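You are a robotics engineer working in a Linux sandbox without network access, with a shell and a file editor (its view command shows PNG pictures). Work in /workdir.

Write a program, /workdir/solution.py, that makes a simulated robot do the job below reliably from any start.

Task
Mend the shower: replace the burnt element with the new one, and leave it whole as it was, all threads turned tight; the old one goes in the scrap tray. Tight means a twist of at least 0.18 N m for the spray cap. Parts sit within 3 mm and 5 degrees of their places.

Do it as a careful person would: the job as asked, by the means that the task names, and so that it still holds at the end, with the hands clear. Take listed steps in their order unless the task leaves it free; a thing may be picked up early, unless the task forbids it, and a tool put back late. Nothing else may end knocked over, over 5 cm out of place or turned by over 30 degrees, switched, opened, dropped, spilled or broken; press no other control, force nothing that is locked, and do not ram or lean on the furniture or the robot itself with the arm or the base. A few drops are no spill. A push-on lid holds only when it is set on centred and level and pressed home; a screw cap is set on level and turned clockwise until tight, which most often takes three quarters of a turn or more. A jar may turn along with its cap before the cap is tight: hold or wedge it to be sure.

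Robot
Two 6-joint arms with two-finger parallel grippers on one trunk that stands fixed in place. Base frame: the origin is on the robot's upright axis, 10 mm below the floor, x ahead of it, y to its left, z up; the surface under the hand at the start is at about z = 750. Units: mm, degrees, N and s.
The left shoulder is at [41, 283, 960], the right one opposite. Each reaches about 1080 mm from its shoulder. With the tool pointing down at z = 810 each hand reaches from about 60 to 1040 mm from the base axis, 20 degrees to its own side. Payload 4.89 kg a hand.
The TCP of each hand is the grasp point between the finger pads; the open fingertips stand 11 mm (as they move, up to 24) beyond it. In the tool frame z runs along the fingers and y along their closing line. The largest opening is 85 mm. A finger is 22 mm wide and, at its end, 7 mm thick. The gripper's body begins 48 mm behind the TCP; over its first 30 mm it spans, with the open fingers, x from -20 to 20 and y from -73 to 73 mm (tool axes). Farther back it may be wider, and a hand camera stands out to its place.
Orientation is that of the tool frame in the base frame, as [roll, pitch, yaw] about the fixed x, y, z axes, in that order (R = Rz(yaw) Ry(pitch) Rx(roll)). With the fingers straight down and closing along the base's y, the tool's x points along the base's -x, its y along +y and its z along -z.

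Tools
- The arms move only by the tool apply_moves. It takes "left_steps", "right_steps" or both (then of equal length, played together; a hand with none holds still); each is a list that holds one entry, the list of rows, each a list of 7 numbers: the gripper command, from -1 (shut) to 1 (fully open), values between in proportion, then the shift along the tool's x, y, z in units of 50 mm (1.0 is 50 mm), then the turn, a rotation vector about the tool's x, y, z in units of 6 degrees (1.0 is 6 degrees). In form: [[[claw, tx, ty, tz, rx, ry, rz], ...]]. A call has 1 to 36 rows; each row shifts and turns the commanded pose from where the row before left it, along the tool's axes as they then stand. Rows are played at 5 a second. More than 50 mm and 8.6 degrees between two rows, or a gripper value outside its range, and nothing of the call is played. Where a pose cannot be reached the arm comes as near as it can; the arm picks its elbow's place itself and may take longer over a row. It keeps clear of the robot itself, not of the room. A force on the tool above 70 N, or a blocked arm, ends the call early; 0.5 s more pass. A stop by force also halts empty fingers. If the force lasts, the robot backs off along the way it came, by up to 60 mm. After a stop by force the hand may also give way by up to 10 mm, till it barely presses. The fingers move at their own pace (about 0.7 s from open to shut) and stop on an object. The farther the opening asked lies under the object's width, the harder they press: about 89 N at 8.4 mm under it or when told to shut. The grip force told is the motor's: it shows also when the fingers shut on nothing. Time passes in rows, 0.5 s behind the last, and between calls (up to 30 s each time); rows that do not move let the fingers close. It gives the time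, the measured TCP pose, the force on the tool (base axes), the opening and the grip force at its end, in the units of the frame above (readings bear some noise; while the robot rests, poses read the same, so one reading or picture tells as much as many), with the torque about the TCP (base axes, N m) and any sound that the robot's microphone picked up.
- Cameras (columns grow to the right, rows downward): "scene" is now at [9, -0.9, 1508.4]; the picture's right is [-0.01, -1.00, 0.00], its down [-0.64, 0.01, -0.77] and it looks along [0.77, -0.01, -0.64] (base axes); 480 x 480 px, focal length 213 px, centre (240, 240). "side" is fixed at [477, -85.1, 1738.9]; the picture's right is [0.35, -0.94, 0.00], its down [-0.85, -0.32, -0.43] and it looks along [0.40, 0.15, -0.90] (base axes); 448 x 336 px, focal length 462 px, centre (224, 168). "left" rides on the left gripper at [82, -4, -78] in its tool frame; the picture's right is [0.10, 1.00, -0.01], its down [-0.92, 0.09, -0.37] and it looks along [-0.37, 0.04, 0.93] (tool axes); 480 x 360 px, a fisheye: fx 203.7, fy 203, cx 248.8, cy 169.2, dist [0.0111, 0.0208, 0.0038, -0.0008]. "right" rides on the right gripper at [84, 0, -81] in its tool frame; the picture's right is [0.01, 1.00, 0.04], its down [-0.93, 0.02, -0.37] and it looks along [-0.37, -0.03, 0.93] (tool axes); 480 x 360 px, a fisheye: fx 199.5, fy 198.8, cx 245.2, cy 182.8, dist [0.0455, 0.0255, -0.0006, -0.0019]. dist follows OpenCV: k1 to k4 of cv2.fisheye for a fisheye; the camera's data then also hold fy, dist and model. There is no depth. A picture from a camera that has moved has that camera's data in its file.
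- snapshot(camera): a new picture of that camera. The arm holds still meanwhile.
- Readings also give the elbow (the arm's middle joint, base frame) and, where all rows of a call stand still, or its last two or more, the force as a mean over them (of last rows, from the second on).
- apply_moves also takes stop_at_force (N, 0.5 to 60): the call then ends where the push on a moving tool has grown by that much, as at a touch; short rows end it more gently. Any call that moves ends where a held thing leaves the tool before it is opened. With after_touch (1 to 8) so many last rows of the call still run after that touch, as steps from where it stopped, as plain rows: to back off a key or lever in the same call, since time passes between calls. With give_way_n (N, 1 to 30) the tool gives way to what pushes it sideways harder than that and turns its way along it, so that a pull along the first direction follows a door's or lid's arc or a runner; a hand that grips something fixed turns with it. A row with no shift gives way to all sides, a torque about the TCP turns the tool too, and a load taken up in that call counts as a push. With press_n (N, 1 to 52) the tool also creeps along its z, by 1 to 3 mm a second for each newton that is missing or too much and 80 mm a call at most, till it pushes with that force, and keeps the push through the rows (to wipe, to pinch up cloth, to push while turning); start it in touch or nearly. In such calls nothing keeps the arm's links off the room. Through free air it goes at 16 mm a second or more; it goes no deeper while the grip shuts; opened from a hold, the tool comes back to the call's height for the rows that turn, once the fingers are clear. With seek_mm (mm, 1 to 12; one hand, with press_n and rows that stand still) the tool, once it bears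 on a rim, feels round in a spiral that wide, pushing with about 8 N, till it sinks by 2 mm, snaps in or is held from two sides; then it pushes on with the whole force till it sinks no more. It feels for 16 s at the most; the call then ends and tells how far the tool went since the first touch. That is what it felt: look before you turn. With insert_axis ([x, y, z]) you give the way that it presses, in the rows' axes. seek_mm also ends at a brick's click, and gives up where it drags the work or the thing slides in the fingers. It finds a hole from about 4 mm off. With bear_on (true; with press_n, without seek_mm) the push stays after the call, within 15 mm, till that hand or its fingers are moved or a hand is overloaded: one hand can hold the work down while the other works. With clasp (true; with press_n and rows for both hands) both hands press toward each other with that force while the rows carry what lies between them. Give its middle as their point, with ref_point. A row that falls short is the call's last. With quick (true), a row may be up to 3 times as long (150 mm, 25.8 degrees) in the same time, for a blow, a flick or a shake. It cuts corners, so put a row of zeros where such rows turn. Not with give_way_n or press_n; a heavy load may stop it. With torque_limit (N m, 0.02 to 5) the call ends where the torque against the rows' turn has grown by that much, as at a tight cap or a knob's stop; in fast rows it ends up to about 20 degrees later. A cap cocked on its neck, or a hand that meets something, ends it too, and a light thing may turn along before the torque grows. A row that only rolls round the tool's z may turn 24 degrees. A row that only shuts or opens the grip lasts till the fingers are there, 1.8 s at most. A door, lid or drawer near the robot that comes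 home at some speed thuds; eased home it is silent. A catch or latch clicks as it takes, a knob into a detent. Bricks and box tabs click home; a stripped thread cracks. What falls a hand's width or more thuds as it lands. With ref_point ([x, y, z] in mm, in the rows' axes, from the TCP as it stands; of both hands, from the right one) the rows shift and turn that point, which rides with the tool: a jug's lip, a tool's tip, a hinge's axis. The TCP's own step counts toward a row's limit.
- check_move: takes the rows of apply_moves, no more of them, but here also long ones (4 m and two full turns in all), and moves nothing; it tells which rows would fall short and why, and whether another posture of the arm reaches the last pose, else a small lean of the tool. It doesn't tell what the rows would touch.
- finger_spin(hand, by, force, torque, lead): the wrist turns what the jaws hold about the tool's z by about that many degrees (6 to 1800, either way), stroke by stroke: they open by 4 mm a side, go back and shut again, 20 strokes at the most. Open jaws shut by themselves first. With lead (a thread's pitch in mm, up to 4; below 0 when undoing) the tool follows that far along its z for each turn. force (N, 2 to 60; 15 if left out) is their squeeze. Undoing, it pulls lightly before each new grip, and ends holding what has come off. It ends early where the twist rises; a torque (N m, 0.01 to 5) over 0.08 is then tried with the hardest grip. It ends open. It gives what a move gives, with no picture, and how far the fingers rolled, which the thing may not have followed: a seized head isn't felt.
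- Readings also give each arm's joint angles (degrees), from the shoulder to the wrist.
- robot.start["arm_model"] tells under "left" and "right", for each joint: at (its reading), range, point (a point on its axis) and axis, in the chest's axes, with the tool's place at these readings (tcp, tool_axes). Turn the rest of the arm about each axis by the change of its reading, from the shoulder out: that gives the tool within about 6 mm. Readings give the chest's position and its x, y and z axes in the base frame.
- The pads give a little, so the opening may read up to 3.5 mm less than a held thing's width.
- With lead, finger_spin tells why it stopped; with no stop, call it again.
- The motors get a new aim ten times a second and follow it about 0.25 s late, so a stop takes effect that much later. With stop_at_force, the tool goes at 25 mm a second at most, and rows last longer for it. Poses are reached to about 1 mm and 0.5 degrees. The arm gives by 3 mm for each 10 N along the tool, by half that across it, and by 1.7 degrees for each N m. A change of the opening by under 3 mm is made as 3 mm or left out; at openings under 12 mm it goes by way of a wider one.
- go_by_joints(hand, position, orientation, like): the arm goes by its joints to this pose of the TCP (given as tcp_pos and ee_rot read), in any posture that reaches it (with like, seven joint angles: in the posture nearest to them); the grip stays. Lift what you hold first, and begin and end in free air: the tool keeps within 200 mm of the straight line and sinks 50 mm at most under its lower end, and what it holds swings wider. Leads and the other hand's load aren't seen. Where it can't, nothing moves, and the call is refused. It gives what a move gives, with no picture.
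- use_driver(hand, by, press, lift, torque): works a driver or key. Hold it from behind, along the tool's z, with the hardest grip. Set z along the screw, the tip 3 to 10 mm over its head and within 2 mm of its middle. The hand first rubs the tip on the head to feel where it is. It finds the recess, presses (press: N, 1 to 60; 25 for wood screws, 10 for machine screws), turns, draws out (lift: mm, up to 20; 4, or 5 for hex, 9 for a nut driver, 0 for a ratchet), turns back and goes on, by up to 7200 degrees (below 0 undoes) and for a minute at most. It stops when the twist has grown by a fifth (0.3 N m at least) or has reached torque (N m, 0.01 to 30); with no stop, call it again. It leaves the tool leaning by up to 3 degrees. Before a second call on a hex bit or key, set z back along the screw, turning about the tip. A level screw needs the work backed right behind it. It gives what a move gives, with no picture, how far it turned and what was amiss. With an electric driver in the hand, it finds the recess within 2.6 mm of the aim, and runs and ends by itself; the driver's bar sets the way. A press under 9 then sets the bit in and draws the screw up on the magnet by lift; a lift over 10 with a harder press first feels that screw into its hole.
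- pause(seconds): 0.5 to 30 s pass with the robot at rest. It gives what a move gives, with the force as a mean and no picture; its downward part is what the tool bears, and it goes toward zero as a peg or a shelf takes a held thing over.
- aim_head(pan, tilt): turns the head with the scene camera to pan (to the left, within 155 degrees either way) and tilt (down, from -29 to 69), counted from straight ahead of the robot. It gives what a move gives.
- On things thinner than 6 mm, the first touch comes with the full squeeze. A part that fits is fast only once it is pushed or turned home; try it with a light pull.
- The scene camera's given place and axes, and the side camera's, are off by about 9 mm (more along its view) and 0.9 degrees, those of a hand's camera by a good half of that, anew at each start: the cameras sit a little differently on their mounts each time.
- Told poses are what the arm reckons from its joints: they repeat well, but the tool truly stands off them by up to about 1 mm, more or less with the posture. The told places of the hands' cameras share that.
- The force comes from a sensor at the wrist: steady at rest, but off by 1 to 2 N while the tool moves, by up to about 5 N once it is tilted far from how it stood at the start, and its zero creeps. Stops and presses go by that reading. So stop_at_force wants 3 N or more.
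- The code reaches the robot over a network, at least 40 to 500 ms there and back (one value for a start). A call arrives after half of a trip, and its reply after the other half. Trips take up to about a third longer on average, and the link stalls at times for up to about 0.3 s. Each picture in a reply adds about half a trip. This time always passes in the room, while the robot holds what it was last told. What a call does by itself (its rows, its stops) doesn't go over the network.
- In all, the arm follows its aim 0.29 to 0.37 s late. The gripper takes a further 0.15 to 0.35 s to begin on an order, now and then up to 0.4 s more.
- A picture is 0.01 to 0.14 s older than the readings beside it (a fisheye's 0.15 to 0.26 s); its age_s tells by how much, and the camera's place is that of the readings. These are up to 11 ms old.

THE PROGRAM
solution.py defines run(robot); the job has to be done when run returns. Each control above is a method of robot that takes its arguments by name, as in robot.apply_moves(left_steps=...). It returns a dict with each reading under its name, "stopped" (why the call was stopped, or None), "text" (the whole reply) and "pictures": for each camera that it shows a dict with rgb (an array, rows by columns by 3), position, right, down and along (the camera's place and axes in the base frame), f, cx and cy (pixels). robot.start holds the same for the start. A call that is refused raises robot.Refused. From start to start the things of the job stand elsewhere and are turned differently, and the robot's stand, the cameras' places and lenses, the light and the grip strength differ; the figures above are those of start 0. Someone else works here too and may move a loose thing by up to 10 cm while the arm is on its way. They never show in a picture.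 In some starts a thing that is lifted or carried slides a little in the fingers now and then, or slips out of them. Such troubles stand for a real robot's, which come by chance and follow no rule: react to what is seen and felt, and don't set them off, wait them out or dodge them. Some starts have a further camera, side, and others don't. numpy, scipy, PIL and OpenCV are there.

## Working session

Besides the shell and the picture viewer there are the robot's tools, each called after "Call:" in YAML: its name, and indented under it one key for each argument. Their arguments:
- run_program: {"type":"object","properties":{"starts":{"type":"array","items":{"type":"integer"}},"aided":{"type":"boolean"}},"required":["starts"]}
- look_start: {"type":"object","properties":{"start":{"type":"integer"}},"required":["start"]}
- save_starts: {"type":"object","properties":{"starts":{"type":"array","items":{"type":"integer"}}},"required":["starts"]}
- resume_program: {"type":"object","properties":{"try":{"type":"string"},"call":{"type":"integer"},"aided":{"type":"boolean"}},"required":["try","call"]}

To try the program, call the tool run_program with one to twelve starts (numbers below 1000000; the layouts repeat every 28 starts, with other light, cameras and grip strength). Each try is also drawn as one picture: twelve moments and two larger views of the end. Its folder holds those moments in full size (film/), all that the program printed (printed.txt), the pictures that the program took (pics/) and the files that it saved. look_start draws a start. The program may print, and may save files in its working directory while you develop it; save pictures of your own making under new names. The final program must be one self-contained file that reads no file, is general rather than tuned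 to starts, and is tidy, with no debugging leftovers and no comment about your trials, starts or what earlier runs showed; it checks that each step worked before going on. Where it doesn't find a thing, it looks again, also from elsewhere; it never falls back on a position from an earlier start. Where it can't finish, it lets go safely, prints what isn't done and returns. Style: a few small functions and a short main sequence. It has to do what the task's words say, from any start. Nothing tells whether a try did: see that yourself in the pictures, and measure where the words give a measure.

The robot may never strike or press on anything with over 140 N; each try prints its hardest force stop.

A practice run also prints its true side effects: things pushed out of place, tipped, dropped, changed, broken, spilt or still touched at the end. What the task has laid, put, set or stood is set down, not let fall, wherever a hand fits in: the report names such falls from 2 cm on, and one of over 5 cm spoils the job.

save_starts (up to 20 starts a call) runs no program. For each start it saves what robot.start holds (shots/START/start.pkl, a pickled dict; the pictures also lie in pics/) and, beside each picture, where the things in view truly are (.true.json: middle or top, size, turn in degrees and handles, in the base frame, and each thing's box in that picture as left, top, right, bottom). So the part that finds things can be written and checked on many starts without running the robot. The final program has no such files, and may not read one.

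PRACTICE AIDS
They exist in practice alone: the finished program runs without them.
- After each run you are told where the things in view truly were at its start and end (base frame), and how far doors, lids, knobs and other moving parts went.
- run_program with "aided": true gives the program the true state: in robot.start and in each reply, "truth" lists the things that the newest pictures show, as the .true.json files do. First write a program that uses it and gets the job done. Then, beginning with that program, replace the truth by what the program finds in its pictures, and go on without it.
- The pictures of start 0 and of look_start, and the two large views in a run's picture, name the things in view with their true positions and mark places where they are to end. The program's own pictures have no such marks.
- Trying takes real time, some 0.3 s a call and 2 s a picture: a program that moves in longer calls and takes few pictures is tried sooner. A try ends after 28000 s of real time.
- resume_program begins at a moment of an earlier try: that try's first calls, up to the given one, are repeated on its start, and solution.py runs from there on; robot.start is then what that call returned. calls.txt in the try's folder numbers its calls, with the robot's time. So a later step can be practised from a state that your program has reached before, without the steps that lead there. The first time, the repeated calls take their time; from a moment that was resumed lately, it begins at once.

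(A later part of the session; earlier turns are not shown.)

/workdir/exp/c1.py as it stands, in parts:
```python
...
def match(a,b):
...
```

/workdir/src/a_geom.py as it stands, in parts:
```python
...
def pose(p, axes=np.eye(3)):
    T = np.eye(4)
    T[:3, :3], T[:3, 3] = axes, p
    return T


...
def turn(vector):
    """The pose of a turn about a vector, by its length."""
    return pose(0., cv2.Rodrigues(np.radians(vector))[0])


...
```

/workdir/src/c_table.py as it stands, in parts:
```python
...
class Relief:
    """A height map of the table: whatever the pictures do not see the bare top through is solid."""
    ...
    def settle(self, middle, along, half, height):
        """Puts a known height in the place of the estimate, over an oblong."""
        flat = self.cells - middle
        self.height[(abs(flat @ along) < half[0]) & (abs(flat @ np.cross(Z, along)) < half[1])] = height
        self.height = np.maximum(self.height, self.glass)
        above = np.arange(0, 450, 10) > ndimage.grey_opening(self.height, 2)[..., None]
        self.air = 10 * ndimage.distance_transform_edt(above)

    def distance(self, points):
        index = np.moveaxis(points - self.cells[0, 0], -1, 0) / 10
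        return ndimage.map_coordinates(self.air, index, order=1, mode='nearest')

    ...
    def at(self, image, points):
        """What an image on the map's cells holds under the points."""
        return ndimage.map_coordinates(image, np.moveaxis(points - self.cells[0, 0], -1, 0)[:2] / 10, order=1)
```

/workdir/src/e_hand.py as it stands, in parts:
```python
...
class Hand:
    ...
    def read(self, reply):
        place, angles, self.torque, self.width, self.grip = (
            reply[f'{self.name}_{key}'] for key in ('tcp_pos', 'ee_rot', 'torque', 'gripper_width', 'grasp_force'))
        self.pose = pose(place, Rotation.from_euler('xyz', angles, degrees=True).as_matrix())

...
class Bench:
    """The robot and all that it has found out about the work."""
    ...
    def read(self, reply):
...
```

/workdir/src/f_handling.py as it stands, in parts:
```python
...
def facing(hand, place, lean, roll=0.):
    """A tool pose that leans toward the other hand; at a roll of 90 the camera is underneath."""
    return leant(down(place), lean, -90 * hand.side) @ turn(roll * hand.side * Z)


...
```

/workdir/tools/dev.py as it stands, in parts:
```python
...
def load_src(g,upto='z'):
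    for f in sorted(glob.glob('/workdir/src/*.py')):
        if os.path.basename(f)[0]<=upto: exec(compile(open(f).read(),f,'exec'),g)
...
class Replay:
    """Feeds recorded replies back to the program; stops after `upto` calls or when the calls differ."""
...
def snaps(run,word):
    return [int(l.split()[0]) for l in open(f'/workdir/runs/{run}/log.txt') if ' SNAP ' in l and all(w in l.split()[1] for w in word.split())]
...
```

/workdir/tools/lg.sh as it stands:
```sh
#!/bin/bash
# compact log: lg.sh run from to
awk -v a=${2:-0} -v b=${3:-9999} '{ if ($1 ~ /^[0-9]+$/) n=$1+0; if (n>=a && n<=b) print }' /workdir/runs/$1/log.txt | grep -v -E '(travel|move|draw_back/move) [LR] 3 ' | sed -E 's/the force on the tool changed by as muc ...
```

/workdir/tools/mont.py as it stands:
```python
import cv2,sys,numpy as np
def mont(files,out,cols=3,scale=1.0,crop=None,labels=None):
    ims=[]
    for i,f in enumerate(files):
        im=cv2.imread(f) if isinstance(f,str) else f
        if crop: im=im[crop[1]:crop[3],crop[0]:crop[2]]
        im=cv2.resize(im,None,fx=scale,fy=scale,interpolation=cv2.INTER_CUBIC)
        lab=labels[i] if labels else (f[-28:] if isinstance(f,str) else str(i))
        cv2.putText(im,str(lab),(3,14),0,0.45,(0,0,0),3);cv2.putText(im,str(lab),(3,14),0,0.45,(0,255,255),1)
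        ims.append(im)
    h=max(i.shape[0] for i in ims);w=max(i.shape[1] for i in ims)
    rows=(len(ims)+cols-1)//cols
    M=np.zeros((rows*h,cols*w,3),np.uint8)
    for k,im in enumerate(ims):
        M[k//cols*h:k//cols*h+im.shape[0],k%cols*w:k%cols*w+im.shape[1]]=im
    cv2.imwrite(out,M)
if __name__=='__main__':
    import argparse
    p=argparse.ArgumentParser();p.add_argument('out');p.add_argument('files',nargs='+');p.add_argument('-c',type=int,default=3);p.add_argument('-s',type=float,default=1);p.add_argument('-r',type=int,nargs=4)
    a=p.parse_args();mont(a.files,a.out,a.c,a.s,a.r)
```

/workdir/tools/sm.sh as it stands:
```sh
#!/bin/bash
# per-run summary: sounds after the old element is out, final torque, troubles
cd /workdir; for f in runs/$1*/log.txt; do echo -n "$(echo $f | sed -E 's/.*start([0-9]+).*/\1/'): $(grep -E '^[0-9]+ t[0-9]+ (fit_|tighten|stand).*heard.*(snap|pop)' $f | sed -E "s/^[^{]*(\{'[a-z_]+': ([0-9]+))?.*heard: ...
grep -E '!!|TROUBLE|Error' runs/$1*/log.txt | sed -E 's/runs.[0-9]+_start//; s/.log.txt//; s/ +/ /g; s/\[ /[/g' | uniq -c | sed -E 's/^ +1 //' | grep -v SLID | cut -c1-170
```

Call:
run_program:
  starts: [73,81,77,84,85,86,88,89,90,91,92,93]
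  aided: true

```text
start 73: the program ran to its end; ended at 817 s after 328 calls; force stops 0; side effects: none; picture: runs/034_start73/film.png
truly, at the start (base frame, mm): new element middle [833.0, -521.0, 755.0], turned 106.0 degrees; spray cap middle [824.0, -269.0, 853.0], turned -29.0 degrees; scrap top [861.0, 8.0, 746.0], turned -88.0 degrees; spray bottle middle [594.0, -327.0, 876.0], turned 11.0 degrees; wooden block middle [721.0, -483.0, 752.0], turned -124.0 degrees; tallow tub middle [645.0, -682.0, 837.0], turned -92.0 degrees
truly, at the end (base frame, mm): heating cup middle [824.0, -270.0, 848.0], turned -104.0 degrees; new element middle [824.0, -269.0, 840.0], turned 80.0 degrees; spray cap middle [824.0, -269.0, 852.0], turned -40.0 degrees; burnt element middle [866.0, 3.0, 759.0], turned 50.0 degrees; scrap top [861.0, 8.0, 746.0], turned -88.0 degrees; spray bottle middle [594.0, -327.0, 876.0], turned 11.0 degrees; tallow tub middle [645.0, -682.0, 837.0], turned -92.0 degrees
The shower is mended.
calls 328 real 746 s cpu 48 s

start 81: the program ran to its end; ended at 817 s after 315 calls; force stops 0; side effects: none; picture: runs/034_start81/film.png
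truly, at the start (base frame, mm): new element middle [767.0, -351.0, 743.0], turned -102.0 degrees; spray cap middle [838.0, -166.0, 839.0], turned -96.0 degrees; scrap top [852.0, 94.0, 734.0], turned -87.0 degrees; scrap tray middle [852.0, 94.0, 745.0], turned -87.0 degrees
truly, at the end (base frame, mm): heating cup middle [837.0, -166.0, 835.0], turned -82.0 degrees; new element middle [838.0, -166.0, 826.0], turned -95.0 degrees; spray cap middle [838.0, -166.0, 839.0], turned 77.0 degrees; burnt element middle [857.0, 93.0, 747.0], turned 90.0 degrees; scrap top [852.0, 94.0, 734.0], turned -87.0 degrees
Trying to put the heating cup back: the heating cup is no longer where it was.
The shower is mended.
calls 315 real 729 s cpu 45 s

start 77: the program ran to its end; ended at 805 s after 325 calls; force stops 0; side effects: none; picture: runs/034_start77/film.png
truly, at the start (base frame, mm): new element middle [881.0, -395.0, 744.0], turned 31.0 degrees; spray cap middle [885.0, -190.0, 831.0], turned -99.0 degrees; scrap top [936.0, 72.0, 736.0], turned -114.0 degrees; hand soap bottle middle [698.0, -151.0, 859.0], turned 21.0 degrees; wooden block middle [858.0, -465.0, 741.0], turned -124.0 degrees; glued pipe middle [924.0, -597.0, 787.0], turned -156.0 degrees
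truly, at the end (base frame, mm): heating cup middle [884.0, -191.0, 827.0], turned -97.0 degrees; new element middle [885.0, -190.0, 820.0], turned 80.0 degrees; spray cap middle [885.0, -190.0, 831.0], turned -28.0 degrees; burnt element middle [932.0, 85.0, 748.0], turned 67.0 degrees; scrap top [936.0, 72.0, 736.0], turned -114.0 degrees; hand soap bottle middle [698.0, -151.0, 859.0], turned 21.0 degrees
The shower is mended.
calls 325 real 731 s cpu 46 s

start 84: the program ran to its end; ended at 796 s after 297 calls; force stops 0; side effects: none; picture: runs/034_start84/film.png
truly, at the start (base frame, mm): new element middle [806.0, -132.0, 762.0], turned -12.0 degrees; spray cap middle [856.0, 72.0, 856.0], turned -61.0 degrees; scrap top [847.0, 329.0, 754.0], turned -89.0 degrees; hair cream tub middle [635.0, 282.0, 825.0], turned 86.0 degrees
truly, at the end (base frame, mm): new element middle [856.0, 72.0, 844.0], turned -87.0 degrees; spray cap middle [856.0, 72.0, 856.0], turned 40.0 degrees; burnt element middle [851.0, 326.0, 767.0], turned 29.0 degrees; scrap top [848.0, 329.0, 754.0], turned -89.0 degrees; hair cream tub middle [635.0, 282.0, 825.0], turned 86.0 degrees
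The shower is mended.
calls 297 real 709 s cpu 45 s

start 85: the program ran to its end; ended at 845 s after 365 calls; force stops 0; side effects: none; picture: runs/034_start85/film.png
truly, at the start (base frame, mm): new element middle [918.0, -391.0, 749.0], turned -164.0 degrees; spray cap middle [850.0, -167.0, 837.0], turned 74.0 degrees; scrap top [909.0, 98.0, 741.0], turned -99.0 degrees; wooden block middle [768.0, -427.0, 747.0], turned -48.0 degrees
truly, at the end (base frame, mm): heating cup middle [851.0, -168.0, 832.0], turned -100.0 degrees; new element middle [850.0, -167.0, 824.0], turned -103.0 degrees; spray cap middle [850.0, -167.0, 835.0], turned -69.0 degrees; burnt element middle [916.0, 99.0, 753.0], turned 70.0 degrees; scrap top [909.0, 98.0, 741.0], turned -99.0 degrees; hand torch middle [809.0, 325.0, 820.0], turned 161.0 degrees
Trying to measure the shower: the spray cap was not seen.
Trying to plug the new element in: the new element is no longer where it was.
The shower is mended.
calls 365 real 760 s cpu 61 s

start 86: the program ran to its end; ended at 2995 s after 1217 calls; force stops 0; side effects: es new on the floor; picture: runs/034_start86/film.png
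truly, at the start (base frame, mm): new element middle [759.0, -201.0, 749.0], turned -154.0 degrees; spray cap middle [851.0, -123.0, 846.0], turned 25.0 degrees; scrap top [802.0, 158.0, 740.0], turned -88.0 degrees; hand soap bottle middle [712.0, -42.0, 863.0], turned -139.0 degrees
truly, at the end (base frame, mm): heating cup middle [725.0, -520.0, 765.0], turned 171.0 degrees; new element middle [887.0, -260.0, 9.0], turned -127.0 degrees; spray cap middle [659.0, -381.0, 768.0], turned -159.0 degrees; burnt element middle [806.0, 158.0, 753.0], turned -115.0 degrees; scrap top [804.0, 158.0, 740.0], turned -88.0 degrees
Trying to lift the heating cup off: the heating cup slipped out of the fingers.
Trying to plug the new element in: the new element slipped out of the fingers.
Trying to plug the new element in: the new element slipped out of the fingers.
Trying to plug the new element in: the new element slipped out of the fingers.
Trying to plug the new element in: the new element slipped out of the fingers.
Trying to plug the new element in: the new element was not found.
Trying to plug the new element in: the new element was not found.
Trying to plug the new element in: the new element was not found.
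Trying to plug the new element in: the new element was not found.
Trying to plug the new element in: the new element was not found.
Trying to plug the new element in: the new element was not found.
Not done: plug the new element in, put the heating cup back, screw the spray cap on, turn the spray cap tight
calls 1217 real 2212 s cpu 151 s

start 88: the program ran to its end; ended at 728 s after 301 calls; force stops 0; side effects: none; picture: runs/034_start88/film.png
truly, at the start (base frame, mm): new element middle [814.0, -213.0, 744.0], turned -162.0 degrees; spray cap middle [851.0, 36.0, 829.0], turned -87.0 degrees; scrap top [813.0, 313.0, 737.0], turned -89.0 degrees; hand soap bottle middle [665.0, -311.0, 860.0], turned -98.0 degrees; cotton pad pack middle [676.0, 64.0, 825.0], turned 145.0 degrees; wooden block middle [897.0, -192.0, 742.0], turned -113.0 degrees
truly, at the end (base frame, mm): new element middle [851.0, 36.0, 818.0], turned 96.0 degrees; spray cap middle [851.0, 36.0, 829.0], turned -33.0 degrees; burnt element middle [820.0, 313.0, 748.0], turned 69.0 degrees; scrap top [813.0, 313.0, 737.0], turned -89.0 degrees; hand soap bottle middle [665.0, -311.0, 860.0], turned -98.0 degrees
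Trying to plug the new element in: the new element is no longer where it was.
The shower is mended.
calls 301 real 671 s cpu 46 s

start 89: the program ran to its end; ended at 822 s after 303 calls; force stops 0; side effects: none; picture: runs/034_start89/film.png
truly, at the start (base frame, mm): new element middle [885.0, -274.0, 742.0], turned -108.0 degrees; spray cap middle [816.0, 52.0, 827.0], turned 1.0 degrees; scrap top [802.0, 333.0, 735.0], turned -99.0 degrees; hand torch middle [570.0, 324.0, 814.0], turned -160.0 degrees; dish soap bottle middle [696.0, -77.0, 828.0], turned -169.0 degrees; tallow tub middle [701.0, -383.0, 826.0], turned 17.0 degrees
truly, at the end (base frame, mm): new element middle [816.0, 52.0, 816.0], turned -86.0 degrees; spray cap middle [816.0, 52.0, 826.0], turned 119.0 degrees; burnt element middle [805.0, 334.0, 746.0], turned 8.0 degrees; scrap top [802.0, 333.0, 735.0], turned -99.0 degrees; hand torch middle [570.0, 324.0, 814.0], turned -160.0 degrees; tallow tub middle [701.0, -383.0, 826.0], turned 17.0 degrees
Trying to plug the new element in: there is no room to take the new element.
Trying to plug the new element in: there is no room to take the new element.
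Trying to plug the new element in: there is no room to take the new element.
Trying to plug the new element in: there is no room to take the new element.
The shower is mended.
calls 303 real 747 s cpu 49 s

start 90: the program ran to its end; ended at 692 s after 289 calls; force stops 0; side effects: none; picture: runs/034_start90/film.png
truly, at the start (base frame, mm): new element middle [736.0, -207.0, 746.0], turned 129.0 degrees; spray cap middle [849.0, -148.0, 834.0], turned 45.0 degrees; scrap top [902.0, 110.0, 738.0], turned -94.0 degrees; hair cream tub middle [682.0, 187.0, 809.0], turned 177.0 degrees
truly, at the end (base frame, mm): heating cup middle [851.0, -149.0, 830.0], turned -104.0 degrees; new element middle [849.0, -148.0, 822.0], turned 78.0 degrees; spray cap middle [849.0, -148.0, 833.0], turned 59.0 degrees; burnt element middle [895.0, 111.0, 750.0], turned 128.0 degrees; scrap top [902.0, 110.0, 738.0], turned -94.0 degrees; hair cream tub middle [682.0, 187.0, 809.0], turned 177.0 degrees; tallow tub middle [803.0, 401.0, 829.0], turned 103.0 degrees
The shower is mended.
calls 289 real 648 s cpu 45 s

start 91: the program ran to its end; ended at 842 s after 358 calls; force stops 0; side effects: none; picture: runs/034_start91/film.png
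truly, at the start (base frame, mm): new element middle [802.0, -203.0, 756.0], turned -102.0 degrees; spray cap middle [857.0, -33.0, 844.0], turned 117.0 degrees; scrap top [944.0, 210.0, 748.0], turned -102.0 degrees; wooden block middle [742.0, -244.0, 754.0], turned -53.0 degrees; citric acid beaker middle [678.0, 80.0, 790.0], turned 144.0 degrees
truly, at the end (base frame, mm): heating cup middle [856.0, -33.0, 838.0], turned -106.0 degrees; new element middle [857.0, -33.0, 831.0], turned 78.0 degrees; spray cap middle [857.0, -33.0, 842.0], turned 39.0 degrees; burnt element middle [948.0, 209.0, 760.0], turned -91.0 degrees; scrap top [944.0, 210.0, 748.0], turned -102.0 degrees
The shower is mended.
calls 358 real 795 s cpu 49 s

start 92: the program ran to its end; ended at 3548 s after 1296 calls; force stops 0; side effects: es cup on the floor; picture: runs/034_start92/film.png
truly, at the start (base frame, mm): new element middle [786.0, 122.0, 752.0], turned 155.0 degrees; spray cap middle [871.0, 206.0, 841.0], turned 0.0 degrees; scrap top [793.0, 443.0, 744.0], turned -92.0 degrees; glued pipe middle [631.0, 325.0, 796.0], turned 80.0 degrees; dish soap bottle middle [665.0, 186.0, 838.0], turned -126.0 degrees; scrap tray middle [793.0, 443.0, 755.0], turned -92.0 degrees
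truly, at the end (base frame, mm): heating cup middle [-11.0, -360.0, 19.0], turned -50.0 degrees; new element middle [871.0, 206.0, 829.0], turned 103.0 degrees; spray cap middle [570.0, 431.0, 771.0], turned 130.0 degrees; burnt element middle [801.0, 438.0, 756.0], turned -102.0 degrees; scrap top [793.0, 442.0, 744.0], turned -92.0 degrees; glued pipe middle [631.0, 325.0, 796.0], turned 80.0 degrees; dish soap bottle middle [665.0, 186.0, 838.0], turned -126.0 degrees
Trying to put the heating cup back: the heating cup slipped out of the fingers.
Trying to put the heating cup back: the heating cup slipped out of the fingers.
Trying to put the heating cup back: the heating cup was not found.
Trying to put the heating cup back: the heating cup was not found.
Trying to put the heating cup back: the heating cup was not found.
Trying to put the heating cup back: the heating cup was not found.
Trying to put the heating cup back: the heating cup was not found.
Trying to put the heating cup back: the heating cup was not found.
Trying to put the heating cup back: the heating cup was not found.
Trying to put the heating cup back: the heating cup was not found.
Not done: put the heating cup back, screw the spray cap on, turn the spray cap tight
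calls 1296 real 2234 s cpu 158 s

start 93: the program ran to its end; ended at 934 s after 371 calls; force stops 0; side effects: none; picture: runs/034_start93/film.png
truly, at the start (base frame, mm): new element middle [958.0, -335.0, 756.0], turned -165.0 degrees; spray cap middle [901.0, -140.0, 845.0], turned -21.0 degrees; scrap top [931.0, 127.0, 748.0], turned -81.0 degrees; tallow tub middle [696.0, -363.0, 839.0], turned -71.0 degrees; dish soap bottle middle [741.0, -154.0, 841.0], turned -113.0 degrees; wooden block middle [869.0, -448.0, 753.0], turned -95.0 degrees
truly, at the end (base frame, mm): heating cup middle [900.0, -140.0, 841.0], turned -99.0 degrees; new element middle [901.0, -140.0, 833.0], turned -98.0 degrees; spray cap middle [901.0, -140.0, 845.0], turned -42.0 degrees; burnt element middle [925.0, 139.0, 760.0], turned -98.0 degrees; scrap top [930.0, 127.0, 748.0], turned -81.0 degrees; tallow tub middle [696.0, -363.0, 839.0], turned -71.0 degrees
The shower is mended.
calls 371 real 820 s cpu 46 s
```

```bash
cd /workdir; tools/sm.sh 034 | grep -v 'not found'
```

```text
73: snap@55, seek3 Tz0.57; 77: snap@20, seek4 Tz0.52; 81: snap@8, seek3 Tz0.77; 84: snap@38, seek3 Tz0.47; 85: snap@38, seek3 Tz0.95; 86:  seek0 Tz; 88: snap@4, seek3 Tz0.52; 89: snap@20, seek3 Tz0.79; 90: snap@38, seek3 Tz0.58; 91: snap@20, seek3 Tz0.59; 92: snap@8, seek1 Tz; 93: snap@38, seek3 Tz0.47; 
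81: !! MOVED heating cup base [601. -260. 759.] 0 -> [579. -169. 759.] 0 at 218 fit_cup/fetch/take_up/pick/travel
81:TROUBLE fit_cup/fetch/take_up/pick the heating cup is no longer where it was
85:TROUBLE measure_shower the spray cap was not seen
85: !! MOVED new element base [918. -391. 749.] 92 -> [915. -338. 749.] 92 at 164 fit_element/fetch/take_up/pick/travel
85:TROUBLE fit_element/fetch/take_up/pick the new element is no longer where it was
86:TROUBLE remove_cup/put_aside/park/set_down/bring/travel/read the heating cup slipped out of the fingers
86:TROUBLE fit_element/measure_element/show_foot/move/read the new element slipped out of the fingers
86:TROUBLE fit_element/measure_element/travel/read the new element slipped out of the fingers
86:TROUBLE fit_element/measure_element/travel/read the new element slipped out of the fingers
86:TROUBLE fit_element/measure_element/show_foot/move/read the new element slipped out of the fingers
88: !! MOVED new element base [814. -213. 744.] 92 -> [822. -307. 744.] 92 at 126 fit_element/fetch/take_up/pick/travel
88:TROUBLE fit_element/fetch/take_up/pick the new element is no longer where it was
      4 89:TROUBLE fit_element/fetch/take_up there is no room to take the new element
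92:TROUBLE fit_cup/sink_in/bring/travel/read the heating cup slipped out of the fingers
92: !! MOVED heating cup base [720. -71. 759.] 90 -> [720. -60. 759.] 90 at 278 fit_cup/fetch/pass_over_table/set_down/let_go/draw_back/move
92:TROUBLE fit_cup/fetch/hand_over/bring/travel/read the heating cup slipped out of the fingers
92: !! MOVED heating cup base [91. -481. 19.] 90 -> [7. -382. 19.] 90 at 304 fit_cup/fetch/locate/look_for/look_at/travel
92: !! MOVED heating cup base [7. -382. 19.] 90 -> [-11. -360. 19.] 90 at 306 fit_cup/fetch/locate/look_for/look_at/travel
```

```bash
cd /workdir && grep -n -B4 -A3 'TROUBLE.*slipped' runs/034_start86/log.txt | sed -E 's/^[0-9]+[-:]//; s/ +/ /g; s/\[ /[/g; s/fit_element.//' | grep -v '^ >' | cut -c1-230 | sed -n '7,60p'; echo ======; tools/lg.sh 034_start92 245 304 210 | grep -v '^ >' | sed 's/fit_cup.//'
```

```text
107 remove_cup/put_aside/locate/look_for/look_at SNAP right heating c [725, -520, 765] y171 t0; new eleme [759, -201, 749] y-154 t92; spray cap [659, -381, 768] y-159 t0; burnt ele [851, -123, 833] y-83 t0
--
212 measure_element/show_foot SNAP left heating c [725, -520, 765] y171 t0; new eleme [542, 44, 833] y171 t55; spray cap [659, -381, 768] y-159 t0; burnt ele [806, 158, 753] y-115 t92
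213 t498 measure_element/show_foot/move R 25 [540.4 13. 856.8] [136.2 38.1 -147.4] F [0.3 0.8 0.5] Tz 0.01 w 0.0 g 30.3 STOP row 6 (right hand): the held thing left the tool; the commanded pose is now the measured one 
 !! SLID new element right [1.9 -1.7 38.9] 55 -> [153.1 -79.1 -52.4] 92 at 213 measure_element/show_foot/move
TROUBLE measure_element/show_foot/move/read the new element slipped out of the fingers
214 t503 fetch/locate/look_for/look_at/rest/travel R 21 [480.4 -399.7 1125.4] [179.8 0. 179.9] F [0.3 0.8 0.1] Tz -0.01 w 0.0 g 67.3 
215 t504 fetch/locate/look_for/look_at/rest/travel R 3 [480.4 -399.7 1125.3] [-179.8 0. -179.8] F [0.1 0.5 -0.2] Tz -0.01 w 0.0 g 67.6 
216 t507 fetch/locate/look_for/look_at/travel L 11 [540.1 -23.3 868.3] [-179.9 0. 90.2] F [0. 0.2 -0.4] Tz -0.02 w 84.7 g 0.1 
--
256 t590 jaws R 3 [539.8 30.6 853.4] [134.9 -0.4 179.9] F [0.7 0.7 0.2] Tz 0.06 w 24.5 g 79.9 
257 t594 measure_element/travel R 16 [540.1 -5.8 870.8] [-179.3 54.9 -89.4] F [0.8 1.2 0.3] Tz 0.08 w 12.7 g 0.6 STOP row 15 (right hand): the held thing left the tool; the commanded pose is now the measured one ['heard: thud, thu
 !! SLID new element right [0.6 -0.8 42.3] 44 -> [139.3 32. 9.7] 96 at 257 measure_element/travel
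TROUBLE measure_element/travel/read the new element slipped out of the fingers
258 t599 fetch/locate/look_for/look_at/rest/travel R 21 [479.7 -400.3 1124.8] [-179.9 0.1 -180. ] F [0.3 0.2 -0.2] Tz 0.0 w 0.0 g 68.5 
259 t600 fetch/locate/look_for/look_at/rest/travel R 3 [479.7 -400.2 1124.9] [180. 0.1 -180. ] F [0.4 0.1 -0.3] Tz -0.01 w 0.0 g 67.5 
260 t604 fetch/locate/look_for/look_at/travel L 12 [540.5 -42. 868.1] [179.9 0. 90. ] F [-0.3 -0.3 0.1] Tz 0.0 w 85.2 g 0.0 
--
300 t685 jaws R 3 [539.8 30.4 854.4] [134.8 -0.2 -179.9] F [0.6 0.6 -0.1] Tz 0.04 w 24.5 g 80.4 
301 t688 measure_element/travel R 16 [540.3 2.8 866.1] [156.3 49. -122. ] F [0.8 1.1 -0.3] Tz 0.07 w 0.0 g 50.6 STOP row 11 (right hand): the held thing left the tool; the commanded pose is now the measured one 
 !! SLID new element right [-0.4 -1.4 41.7] 42 -> [141.3 -3.6 15.8] 92 at 301 measure_element/travel
TROUBLE measure_element/travel/read the new element slipped out of the fingers
302 t692 stand_clear/rest/travel L 17 [479.5 400. 1124.9] [179.8 0.1 -179.9] F [0.7 -0.8 -0.1] Tz -0.01 w 85.2 g 0.0 
303 t694 stand_clear/rest/travel L 3 [479.5 400. 1124.9] [179.8 0.2 -179.9] F [0.9 -0.3 0.1] Tz -0.01 w 85.2 g 0.0 
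304 t699 stand_clear/rest/travel R 21 [480.2 -399.6 1125.7] [179.9 0. -179.9] F [0.5 0.6 -0.4] Tz -0.01 w 0.0 g 67.4 
--
357 measure_element/show_foot SNAP left heating c [725, -520, 765] y171 t0; new eleme [542, 47, 833] y-116 t55; spray cap [659, -381, 768] y-159 t0; burnt ele [806, 158, 753] y-115 t92
358 t808 measure_element/show_foot/move R 25 [540.4 13. 857.3] [127.4 -19.1 166. ] F [1. 1.3 -0.3] Tz 0.1 w 0.0 g 33.3 STOP row 15 (right hand): the held thing left the tool; the commanded pose is now the measured one 
 !! SLID new element right [0.6 -1.7 41.1] 55 -> [57.5 -89.2 104.8] 92 at 358 measure_element/show_foot/move
TROUBLE measure_element/show_foot/move/read the new element slipped out of the fingers
359 t814 fetch/locate/look_for/look_at/rest/travel R 21 [479.5 -399.5 1124.8] [-179.9 0. 179.8] F [0.6 0.7 -0.5] Tz -0.01 w 0.0 g 60.9 ['heard: thud, thud, thud']
360 t815 fetch/locate/look_for/look_at/rest/travel R 3 [480.5 -400. 1124.8] [-179.9 0. 179.8] F [0.8 0.5 -0.7] Tz -0.01 w 0.0 g 60.2 
361 t818 fetch/locate/look_for/look_at/travel L 11 [540. -21.3 868.5] [179.9 0.1 90. ] F [0.7 -0.2 -0.1] Tz -0.01 w 85.2 g 0.0 
======
245 fetch/locate/look_for/look_at SNAP left heating c [888, 781, 759] y-58 t90; new eleme [871, 206, 829] y103 t0; spray cap [570, 431, 771] y130 t0; burnt ele [801, 438, 756] y-102 t92
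246 t619 fetch/locate/look_for/look_at/travel L 15 [710.5 729.7 881.4] [179.9 -0.3 -180. ] F [0. 0.6 0.2] Tz 0.02 w 32.0 g 0.1 
248 fetch/locate/look_for/look_at SNAP left heating c [888, 781, 759] y-58 t90; new eleme [871, 206, 829] y103 t0; spray cap [570, 431, 771] y130 t0; burnt ele [801, 438, 756] y-102 t92
249 t625 fetch/locate/look_for/look_at/travel L 12 [878.8 730.1 879.8] [-179.7 0. -180. ] F [-0.3 0.7 0.5] Tz 0.01 w 32.0 g 0.1 
251 fetch/locate/look_for/look_at SNAP left heating c [888, 781, 759] y-58 t90; new eleme [871, 206, 829] y103 t0; spray cap [570, 431, 771] y130 t0; burnt ele [801, 438, 756] y-102 t92
252 t632 fetch/locate/look_for/look_at/travel L 16 [889.1 710.2 879.9] [-179.9 -0.1 90.2] F [-0.3 1.2 0.2] Tz 0.01 w 32.0 g 0.0 
254 fetch/locate/look_for/look_at SNAP left heating c [888, 781, 759] y-58 t90; new eleme [871, 206, 829] y103 t0; spray cap [570, 431, 771] y130 t0; burnt ele [801, 438, 756] y-102 t92
255 t637 fetch/locate/look_for/look_at/travel L 7 [815.3 678.6 879.3] [179.7 -0.3 90.2] F [0. 1.1 0.4] Tz -0.01 w 32.0 g 0.1 
257 fetch/locate/look_for/look_at SNAP left heating c [888, 781, 759] y-58 t90; new eleme [871, 206, 829] y103 t0; spray cap [570, 431, 771] y130 t0; burnt ele [801, 438, 756] y-102 t92
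258 t645 fetch/take_up/pick/travel L 23 [888.1 780. 824.1] [-179.6 0. -148.1] F [-0.2 1.5 0.5] Tz 0.0 w 55.4 g 0.1 
260 fetch/take_up/pick SNAP left heating c [888, 781, 759] y-58 t90; new eleme [871, 206, 829] y103 t0; spray cap [570, 431, 771] y130 t0; burnt ele [801, 438, 756] y-102 t92
263 fetch/take_up/pick SNAP left heating c [888, 781, 759] y-58 t90; new eleme [871, 206, 829] y103 t0; spray cap [570, 431, 771] y130 t0; burnt ele [801, 438, 756] y-102 t92
266 t657 fetch/take_up/pick/take/feel L 10 {'saf': 5} [888.4 779.7 769. ] [179.9 0.1 -148.7] F [0. 0.6 0.6] Tz 0.01 w 55.4 g 0.1 
269 t663 fetch/take_up/pick/take/grasp/jaws L 3 [888.2 780.6 770.3] [-179.7 -0.4 -149.1] F [0. 0.6 0.8] Tz 0.0 w 36.3 g 27.3 
270 t664 fetch/take_up/pick/draw_back/move L 4 [888.3 780.8 819.9] [-179.6 -0.5 -149.1] F [-0.1 0.7 -0.1] Tz -0.02 w 36.3 g 27.3 
272 t672 fetch/pass_over_table/set_down/bring/travel L 21 [799.1 322.4 943.3] [-179.8 3.6 -165.6] F [0.1 1.1 -0.3] Tz 0.0 w 36.3 g 27.2 
273 t677 fetch/pass_over_table/set_down/bring/travel L 21 [720.4 -79.8 819.4] [-179.8 0. -180. ] F [0.1 1.2 0.3] Tz 0.0 w 36.3 g 27.0 
275 t682 fetch/pass_over_table/set_down/lower/feel L 11 {'saf': 4.0} [719.9 -80. 777.5] [179.8 -0.2 -180. ] F [0.4 0.9 0.3] Tz 0.0 w 36.3 g 27.2 
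276 t684 fetch/pass_over_table/set_down/lower/feel L 22 {'saf': 4.0} [719.7 -79.6 770.2] [179.8 -0.2 -180. ] F [-0.3 1.1 0.8] Tz -0.01 w 36.3 g 27.1 STOP row 10 force 
277 t686 fetch/pass_over_table/set_down/let_go/release/jaws L 3 [719.7 -79.6 770.2] [179.8 -0.2 -180. ] F [-0.2 1. 0.4] Tz 0.0 w 53.0 g 0.1 
278 t688 fetch/pass_over_table/set_down/let_go/draw_back/move L 4 [719. -79.6 820.3] [179.9 -0.1 -180. ] F [-0.3 0.8 -0.6] Tz -0.02 w 53.0 g 0.0 
 !! MOVED heating cup base [720. -71. 759.] 90 -> [720. -60. 759.] 90 at 278 fetch/pass_over_table/set_down/let_go/draw_back/move
280 t696 fetch/locate/look_for/look_at/rest/travel L 27 [480.7 398.8 1126.5] [179.9 -0.1 -180. ] F [-0.4 0.6 0. ] Tz -0.01 w 53.0 g 0.0 
282 t704 fetch/locate/look_for/look_at/travel R 22 [789.2 -79.4 879.8] [-179.9 -0.1 -180. ] F [-0.8 -0.1 1.2] Tz 0.04 w 85.0 g 0.1 
284 fetch/locate/look_for/look_at SNAP right heating c [720, -60, 759] y90 t90; new eleme [871, 206, 829] y103 t0; spray cap [570, 431, 771] y130 t0; burnt ele [801, 438, 756] y-102 t92
285 t709 fetch/locate/look_for/look_at/travel R 7 [721.1 -97.2 879.5] [180. 0.2 179.6] F [-0.1 0.6 0.3] Tz 0.02 w 85.0 g 0.0 
287 fetch/locate/look_for/look_at SNAP right heating c [720, -60, 759] y90 t90; new eleme [871, 206, 829] y103 t0; spray cap [570, 431, 771] y130 t0; burnt ele [801, 438, 756] y-102 t92
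288 t714 fetch/take_up/pick/travel R 6 [720. -57.8 821.7] [-180. 0.1 -179.9] F [-1.1 -0.1 1.7] Tz 0.06 w 55.4 g 0.1 
290 fetch/take_up/pick SNAP right heating c [720, -60, 759] y90 t90; new eleme [871, 206, 829] y103 t0; spray cap [570, 431, 771] y130 t0; burnt ele [801, 438, 756] y-102 t92
293 fetch/take_up/pick SNAP right heating c [720, -60, 759] y90 t90; new eleme [871, 206, 829] y103 t0; spray cap [570, 431, 771] y130 t0
296 t726 fetch/take_up/pick/take/feel R 10 {'saf': 5} [721.9 -58. 767.3] [-180. 0.1 179.6] F [-0.6 0.8 0.8] Tz 0.05 w 55.4 g 0.1 
299 t732 fetch/take_up/pick/take/grasp/jaws R 3 [720.8 -58.6 767.3] [179.6 -0.1 -179.9] F [0. 0.6 1.1] Tz 0.05 w 35.9 g 25.9 
300 t733 fetch/take_up/pick/draw_back/move R 4 [721.8 -58.1 817.1] [179.6 -0.1 -179.9] F [-0.3 0.6 -0.1] Tz 0.03 w 35.9 g 26.0 
302 t739 fetch/hand_over/bring/travel R 17 [689.5 -66.7 1013.9] [-179.5 44.6 -89.9] F [-1. -1.3 0.1] Tz -0.08 w 31.6 g 0.1 STOP row 15 the held thing left the tool; the commanded pose is now the measure
 !! SLID heating cup right [1.2 -1.5 8.8] 90 -> [463.3 61.3 -106.4] 96 at 302 fetch/hand_over/bring/travel
TROUBLE fetch/hand_over/bring/travel/read the heating cup slipped out of the fingers
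303 t742 fetch/locate/look_for/look_at/travel R 10 [689.1 10.9 880.4] [-179.8 0.2 -89.9] F [0.3 0.1 0.9] Tz 0.06 w 31.6 g 0.1 ['heard: thud']
 !! MOVED heating cup base [91. -481. 19.] 90 -> [7. -382. 19.] 90 at 304 fetch/locate/look_for/look_at/travel
```

```bash
cd /workdir && grep 'TROUBLE.*slipped' runs/0[23]*/log.txt | sed -E 's/runs.([0-9]+)_start([0-9]+).log.txt:TROUBLE /\1:\2 /; s/.read the .* (cup|cap|element) slipped.*//; s/put_aside.|set_down.|bring.|fetch.|take_up.//g' | awk '{a[$1]=a[$1]" "$2} END{for(k in a) print k, a[k]}' | sort | cut -c1-260; ls -d runs/0[23]*/log.txt | wc -l;  grep -h meeting_place runs/03[234]*/log.txt | uniq | tr -d '[]>' | awk '{printf "%d,%d,%d ", $2,$3,$4}'
```

```text
020:0  fit_cup/travel
020:21  fit_element/travel
021:32  remove_cup/park/travel
021:48  scrap_burnt/look_at_tray/look_at/travel fit_element/measure_element/show_foot/move fit_element/measure_element/travel
022:37  scrap_burnt/pass_over_table/travel
022:38  fit_element/hand_over/travel
022:42  fit_element/measure_element/show_foot/move
022:46  fit_element/hand_over/travel
022:52  fit_element/pass_over_table/travel fit_element/measure_element/show_foot/move
023:51  remove_cup/park/travel
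024:57  fit_element/pass_over_table/travel fit_element/measure_element/show_foot/move
024:58  scrap_burnt/take_out/lift_out/feel
024:60  fit_element/pass_over_table/travel fit_element/hand_over/travel
032:50  fit_element/pick/draw_back/move
032:54  fit_cup/pick/draw_back/move
032:63  fit_element/sink_in/travel
033:54  fit_cup/sink_in/travel
033:76  fit_element/measure_element/show_foot/move fit_cup/sink_in/travel
033:81  remove_cup/park/travel
034:86  remove_cup/park/travel fit_element/measure_element/show_foot/move fit_element/measure_element/travel fit_element/measure_element/travel fit_element/measure_element/show_foot/move
034:92  fit_cup/sink_in/travel fit_cup/hand_over/travel
90
690,60,833 690,-60,1009 490,-60,834 690,-60,1006 690,60,1081 540,-60,827 690,60,854 690,-60,828 490,60,839 690,60,995 690,60,835 690,60,1010 690,60,974 690,0,834 490,-60,825 540,-60,838 540,-60,822 540,-60,832 590,-60,905 690,-60,840 590,60,821 690,60,1044 590,0,856 690,0,1042 540,-60,821 690,-60,821 640,-60,1014 690,-60,826 540,60,824 540,60,893 540,0,927 690,-60,1105 590,-60,904 690,-60,1007 690,0,1113 
```

```bash
cd /workdir && tools/lg.sh 034_start86 198 213 200 | sed 's/fit_element.//'; python3 - <<'E'
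import sys; sys.path.insert(0,'/workdir/tools')
from dev import *
import cv2
r=Replay('034_start86'); ims=[]
for n in [n for n in snaps('034_start86','measure_element')][:4]:
    ims.append(list(r.calls[n-1][2]['pictures'].values())[0]['rgb'][:,:,::-1])
cv2.imwrite('/workdir/v/a.png',np.vstack([np.hstack(ims[:2]),np.hstack(ims[2:4])]))
E
```

```text
198 t472 fetch/hand_over/take/grasp/jaws R 3 [540.7 30.9 854.7] [135. 0.5 180. ] F [0.2 3.1 0.9] Tz 0.04 w 24.5 g 32.1 
199 t474 fetch/hand_over/release/jaws L 3 [539.6 69.6 833.4] [180. 49.7 90.1] F [-1.2 0.2 -0.6] Tz 0.05 w 40.8 g 0.1 
200 t476 fetch/hand_over/draw_back/move L 5 [539.9 130.8 884.9] [180. 49.7 90.1] F [-1.3 0.2 -0.4] Tz 0.07 w 40.8 g 0.2 
202 t479 jaws R 3 [540.8 30.1 854.4] [135.1 0.4 180. ] F [0.5 0.9 0.1] Tz 0.04 w 24.5 g 80.2 
 > meeting_place [540. 60. 824.5]
203 t483 measure_element/travel R 16 [539.6 -5.5 870.1] [179.6 55.3 -90.6] F [0.8 0.9 -0.1] Tz 0.09 w 24.5 g 80.3 
205 t488 measure_element/travel L 5 [540.6 125.8 871.2] [-179.8 54.8 90.3] F [-1.5 0.4 0.3] Tz 0.1 w 84.7 g 0.0 
207 measure_element/inspect SNAP right heating c [725, -520, 765] y171 t0; new eleme [541, 25, 846] y171 t54; spray cap [659, -381, 768] y-159 t0; burnt ele [806, 158, 753] y-115 t92
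 > fit new element 0.64 mid [539.8 28.4 844.8] ax[0.1 54.5 -35.5] d [0. 0. 11.9] [0. 0. 0.]
 > fit new element 0.64 mid [539.8 28.4 844.8] ax[0.1 54.5 -35.5] d [-0. 0. 1.9] [0. 0. 0.]
 > fit new element 0.64 mid [539.8 28.4 844.8] ax[0.1 54.5 -35.5] d [0. 0. -8.1] [0. 0. 0.]
 > fit new element 0.69 mid [540.8 28.4 844.8] ax[2.8 55.2 -34.7] d [-0. -1. 0.] [2.7 -0.8 0. ]
 > inspect [1.3 0.5 12.2] ax[0.3 -2.7 87.3]
210 t494 measure_element/show_foot/move L 4 [539.9 88.4 844.6] [-179.8 55.1 89.9] F [-1.6 0.4 0.2] Tz 0.11 w 84.7 g 0.1 
212 measure_element/show_foot SNAP left heating c [725, -520, 765] y171 t0; new eleme [542, 44, 833] y171 t55; spray cap [659, -381, 768] y-159 t0; burnt ele [806, 158, 753] y-115 t92
 > fit new element 0.76 mid [542.2 47.3 831.7] ax[1.7 55.4 -34.5] d [-0.4 -0.9 0. ] [-0.8 -0.6 -0. ]
213 t498 measure_element/show_foot/move R 25 [540.4 13. 856.8] [136.2 38.1 -147.4] F [0.3 0.8 0.5] Tz 0.01 w 0.0 g 30.3 STOP row 6 the held thing left the tool; the commanded pose is now t
 !! SLID new element right [1.9 -1.7 38.9] 55 -> [153.1 -79.1 -52.4] 92 at 213 measure_element/show_foot/move
TROUBLE measure_element/show_foot/move/read the new element slipped out of the fingers
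```

View /workdir/v/a.png

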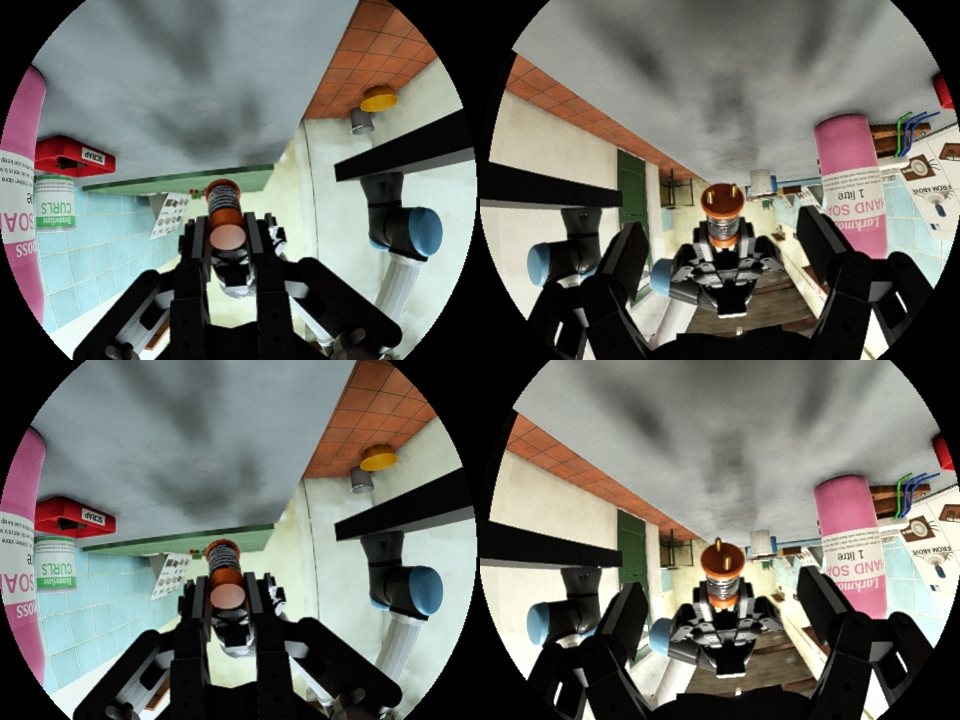

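```bash
cd /workdir && cat > exp/t_meet.py <<'E'
import sys; sys.path.insert(0,'tools')
from dev import *
from multiprocessing import Pool
load_src(globals()); cv2.setNumThreads(1)
R0=Replay('033_start81')
def job(f):
    d=pickle.load(open(f,'rb')); b=Bench(R0); r=Relief.__new__(Relief); r.__dict__=d; r.glass=0*r.height; r.settle(np.zeros(3),X,(0,0),0); b.relief=r; b.table=r.cells[0,0,2]
    def room(place,leans,rolls):
        rm = min(hand.room(np.array([facing(hand, place, lean, roll) @ pose(-back * Z) for lean in leans for roll in rolls for back in (20, 100)]), False).min() for hand in b.hands)
        return min(rm, r.distance(place[None])[0] - 50)
    def cost(place,*a):
        return place[2] + 20 * max(25 - room(place,*a), 0) + max(220 - r.at(r.inland, place[None])[0], 0) ** 2 / 150
    o=[]
    for xs,ys in ((range(440,720,50),(0,-60,60)),(range(440,900,50),range(-300,301,60))):
        p=min((np.array([x, y, b.table + z]) for x in xs for y in ys for z in range(90, 380, 35)), key=lambda p:cost(p,(45,66),(-90,0,90)))
        o+= [int(p[0]),int(p[1]),int(p[2]-b.table),int(r.at(r.inland,p[None])[0])]
    return o
o=np.array(Pool(2).map(job,sorted(glob.glob('rcache/*.pkl'))[::2],1))
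for x in o[o[:,2].argsort()]: print(*x[:4],'>',*x[4:],end=' | ')
print(o.mean(0))
E
time python3 exp/t_meet.py
```

```text
690 -60 90 169 > 740 -300 90 254 | 490 -60 90 39 > 890 -60 300 350 | 540 -60 90 63 > 540 -180 125 92 | 590 -60 90 103 > 590 -300 90 145 | 540 60 90 78 > 540 300 90 101 | 490 -60 90 32 > 490 -300 90 91 | 540 -60 90 37 > 890 120 195 355 | 490 60 90 19 > 890 -120 230 405 | 590 0 90 91 > 840 240 160 254 | 640 60 90 193 > 640 60 90 193 | 640 0 90 164 > 640 0 90 164 | 690 60 90 220 > 690 60 90 220 | 490 -60 90 32 > 490 -300 90 95 | 490 60 90 27 > 890 -120 230 410 | 590 60 90 140 > 640 240 90 209 | 490 -60 90 27 > 890 -120 160 396 | 690 -60 90 145 > 740 -120 90 207 | 540 -60 90 89 > 890 -60 160 390 | 540 -60 90 39 > 890 -60 160 382 | 490 60 90 47 > 890 60 160 383 | 690 60 90 229 > 640 -300 90 221 | 590 60 90 131 > 590 300 90 187 | 590 -60 125 67 > 890 60 160 344 | 640 60 125 158 > 690 120 90 200 | 640 0 230 184 > 840 -180 160 362 | 690 60 230 213 > 640 -120 90 122 | 690 60 300 212 > 790 180 195 319 | 690 -60 300 206 > 840 60 160 362 | 690 60 300 217 > 540 300 125 126 | 690 60 335 141 > 890 0 300 347 | 690 -60 370 161 > 540 -300 90 49 | 690 -60 370 202 > 490 -300 90 67 | [600.94  -1.88 145.78 121.09 721.25 -35.62 138.12 243.81]
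real	0m51.804s
user	1m41.449s
sys	0m0.503s
```

```bash
cd /workdir && cat > exp/t_falls.py <<'E'
import sys,re; sys.path.insert(0,'tools')
from dev import *
for f in sorted(glob.glob('runs/0[2-9]*/log.txt')):
    L=open(f).read().split('\n'); r=None
    for i,l in enumerate(L):
        m=re.match(r'TROUBLE (\S+) the (.*) slipped',l)
        if not m: continue
        run=f.split('/')[1]; r=r or Replay(run); n=[int(x.split()[0]) for x in L[:i] if x[:1].isdigit()][-1]
        k=r.calls[n-1]; h='left' if 'left_steps' in k[1] else 'right'; p=np.array(k[2][h+'_tcp_pos']); e=None
        for c in r.calls[n+2:n+16]:
            t=c[2].get('truth') or []; t=t.get('things',[]) if isinstance(t,dict) else t
            for x in t:
                if x['name']==m[2] and (e is None or c[0]=='snapshot'): e=np.array(x['centre'])
        if e is not None: print(run[1:3]+':'+run[9:],m[2].split()[-1][:3],m[1].split('/')[-3][:6],'h',int(p[2]-742),'x',int(p[0]),'d',*(e-p)[:2].astype(int),'z',int(e[2]),end=' | ')
E
python3 exp/t_falls.py
```

```text
20:0 cup bring h 189 x 750 d -9 -34 z 769 | 20:21 ele bring h 187 x 729 d 29 -76 z 744 | 21:32 cup bring h 221 x 754 d 18 -2 z 750 | 21:48 ele look_a h 292 x 825 d -38 -12 z 761 | 21:48 ele show_f h 124 x 540 d 36 21 z 761 | 21:48 ele measur h 138 x 540 d 4 -108 z 761 | 22:37 ele bring h 164 x 657 d -33 -51 z 756 | 22:38 ele bring h 165 x 659 d -1 -91 z 749 | 22:42 ele show_f h 111 x 590 d 232 -59 z 743 | 22:46 ele bring h 111 x 708 d -21 24 z 755 | 22:52 ele bring h 348 x 685 d -78 32 z 762 | 22:52 ele show_f h 374 x 690 d 148 -56 z 762 | 23:51 cup bring h 98 x 599 d 9 -8 z 777 | 24:57 ele bring h 284 x 862 d -51 -182 z 749 | 24:57 ele show_f h 117 x 540 d 68 96 z 749 | 24:58 ele lift_o h 169 x 851 d 0 0 z 834 | 24:60 ele bring h 288 x 833 d -4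 -77 z 744 | 24:60 ele bring h 371 x 678 d 77 -304 z 744 | 32:50 ele draw_b h 80 x 723 d 12 -19 z 757 | 32:54 cup draw_b h 93 x 569 d 2 4 z 770 | 32:63 ele bring h 202 x 575 d -70 -41 z 756 | 33:54 cup bring h 202 x 669 d -51 -200 z 762 | 33:76 ele show_f h 128 x 540 d -41 15 z 761 | 33:76 cup bring h 236 x 675 d 97 56 z 768 | 33:81 cup bring h 80 x 630 d 21 -44 z 750 | 34:86 cup bring h 83 x 723 d 1 10 z 765 | 34:86 ele show_f h 114 x 540 d -42 -138 z 749 | 34:86 ele measur h 128 x 540 d 1 -81 z 749 | 34:86 ele measur h 124 x 540 d -22 -81 z 749 | 34:86 ele show_f h 115 x 540 d 346 -273 z 9 | 34:92 cup bring h 199 x 715 d 173 202 z 759 | 34:92 cup bring h 271 x 689 d -700 -293 z 19 | 
```

```bash
cd /workdir && cat > exp/t_meet.py <<'E'
import sys; sys.path.insert(0,'tools')
from dev import *
from multiprocessing import Pool
load_src(globals()); cv2.setNumThreads(1)
R0=Replay('033_start81')
def job(f):
    d=pickle.load(open(f,'rb')); b=Bench(R0); r=Relief.__new__(Relief); r.__dict__=d; r.glass=0*r.height; r.settle(np.zeros(3),X,(0,0),0); b.relief=r; b.table=r.cells[0,0,2]
    sock=np.array(d['truth']['spray cap']['centre']); o=[]
    for xs,ys,spins in ((range(440,720,50),(0,-60,60),[0]),(range(440,900,25),range(-300,301,50),[0]),(range(440,900,25),range(-300,301,50),[0,-20,20]),(range(440,900,25),range(-400,401,50),[0,-15,15,-30,30,-45,45])):
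        P=np.array([[x,y,b.table+z] for x in xs for y in ys for z in range(90,380,35)]); best=[]
        for sp in spins:
            rm=r.distance(P)-50
            for hand in b.hands:
                S=np.array([turn(sp*Z)@facing(hand, 0*Z, lean, roll) @ pose(-back * Z) for lean in (45,66) for roll in (-90,0,90) for back in (20, 100)])
                A=np.array([pose(p) for p in P])[:,None]@S
                rm=np.minimum(rm,hand.room(A.reshape(-1,4,4),False).reshape(len(P),-1).min(1))
            m=50+.55*(P[:,2]-b.table); inl=r.at(r.inland,P)
            risk=.3*np.exp(-inl/m)+.2*np.exp(-norm((P-sock)[:,:2],axis=1)/m)
            c=P[:,2]+20*np.maximum(25-rm,0)+np.maximum(220-inl,0)**2/150 if len(ys)==3 else risk+np.maximum(25-rm,0)/100
            k=c.argmin(); best.append((c[k],[*P[k,:2],P[k,2]-b.table,inl[k],100*risk[k],sp,min(rm[k],25)]))
        o.append(min(best)[1])
    return o
o=np.array(Pool(2).map(job,sorted(glob.glob('rcache/*.pkl'))[::2],1))
print(o.mean(0))
for x in o[:14]: print(*[' '.join(map(str,y[:6].astype(int))) for y in x],sep=' > ')
E
time python3 exp/t_meet.py
```

```text
[[600.94  -1.88 145.78 121.73  16.17   0.    24.8 ]
 [788.44  25.   170.94 291.72   8.15   0.    24.98]
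 [713.44  -1.56 121.72 225.51   6.52   1.25  24.98]
 [706.41  -7.81 102.03 232.87   5.09   0.94  24.93]]
690 -60 300 206 18 0 > 865 -150 230 372 9 0 > 640 -300 90 140 7 20 > 740 -350 90 215 3 30
690 -60 90 169 7 0 > 890 100 125 341 3 0 > 815 200 90 252 2 -20 > 815 200 90 252 2 -15
490 -60 90 39 20 0 > 840 150 335 344 13 0 > 840 150 335 344 13 0 > 565 250 90 79 13 -30
540 -60 90 63 16 0 > 890 100 265 359 10 0 > 615 -300 90 192 5 20 > 640 -400 90 238 3 15
590 -60 90 103 11 0 > 615 -300 90 169 6 0 > 690 200 90 156 6 -20 > 640 -350 90 202 5 15
490 -60 90 32 22 0 > 515 -250 90 103 10 0 > 590 -300 90 188 4 20 > 715 -350 90 279 2 30
540 60 90 78 14 0 > 565 250 90 122 9 0 > 615 250 90 171 6 -20 > 615 400 90 185 4 -15
540 -60 90 37 21 0 > 890 100 195 357 8 0 > 890 100 195 357 8 0 > 890 100 195 357 8 0
640 0 230 184 15 0 > 815 200 230 300 8 0 > 615 200 90 181 5 -20 > 665 200 90 230 3 -30
490 60 90 19 25 0 > 890 -100 230 406 11 0 > 890 -100 230 406 11 0 > 890 -100 230 406 11 0
690 -60 370 161 24 0 > 865 100 300 308 13 0 > 865 100 300 308 13 0 > 590 -350 90 106 10 15
640 60 90 193 7 0 > 665 -200 90 201 5 0 > 690 -300 90 218 3 20 > 740 -350 90 262 2 30
640 0 90 164 7 0 > 890 -150 160 340 5 0 > 740 -200 90 211 4 20 > 765 -200 90 235 3 30
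590 0 90 91 12 0 > 865 200 125 286 3 0 > 865 200 125 286 3 0 > 865 150 125 320 3 -15
real	0m37.002s
user	1m9.136s
sys	0m2.940s
```

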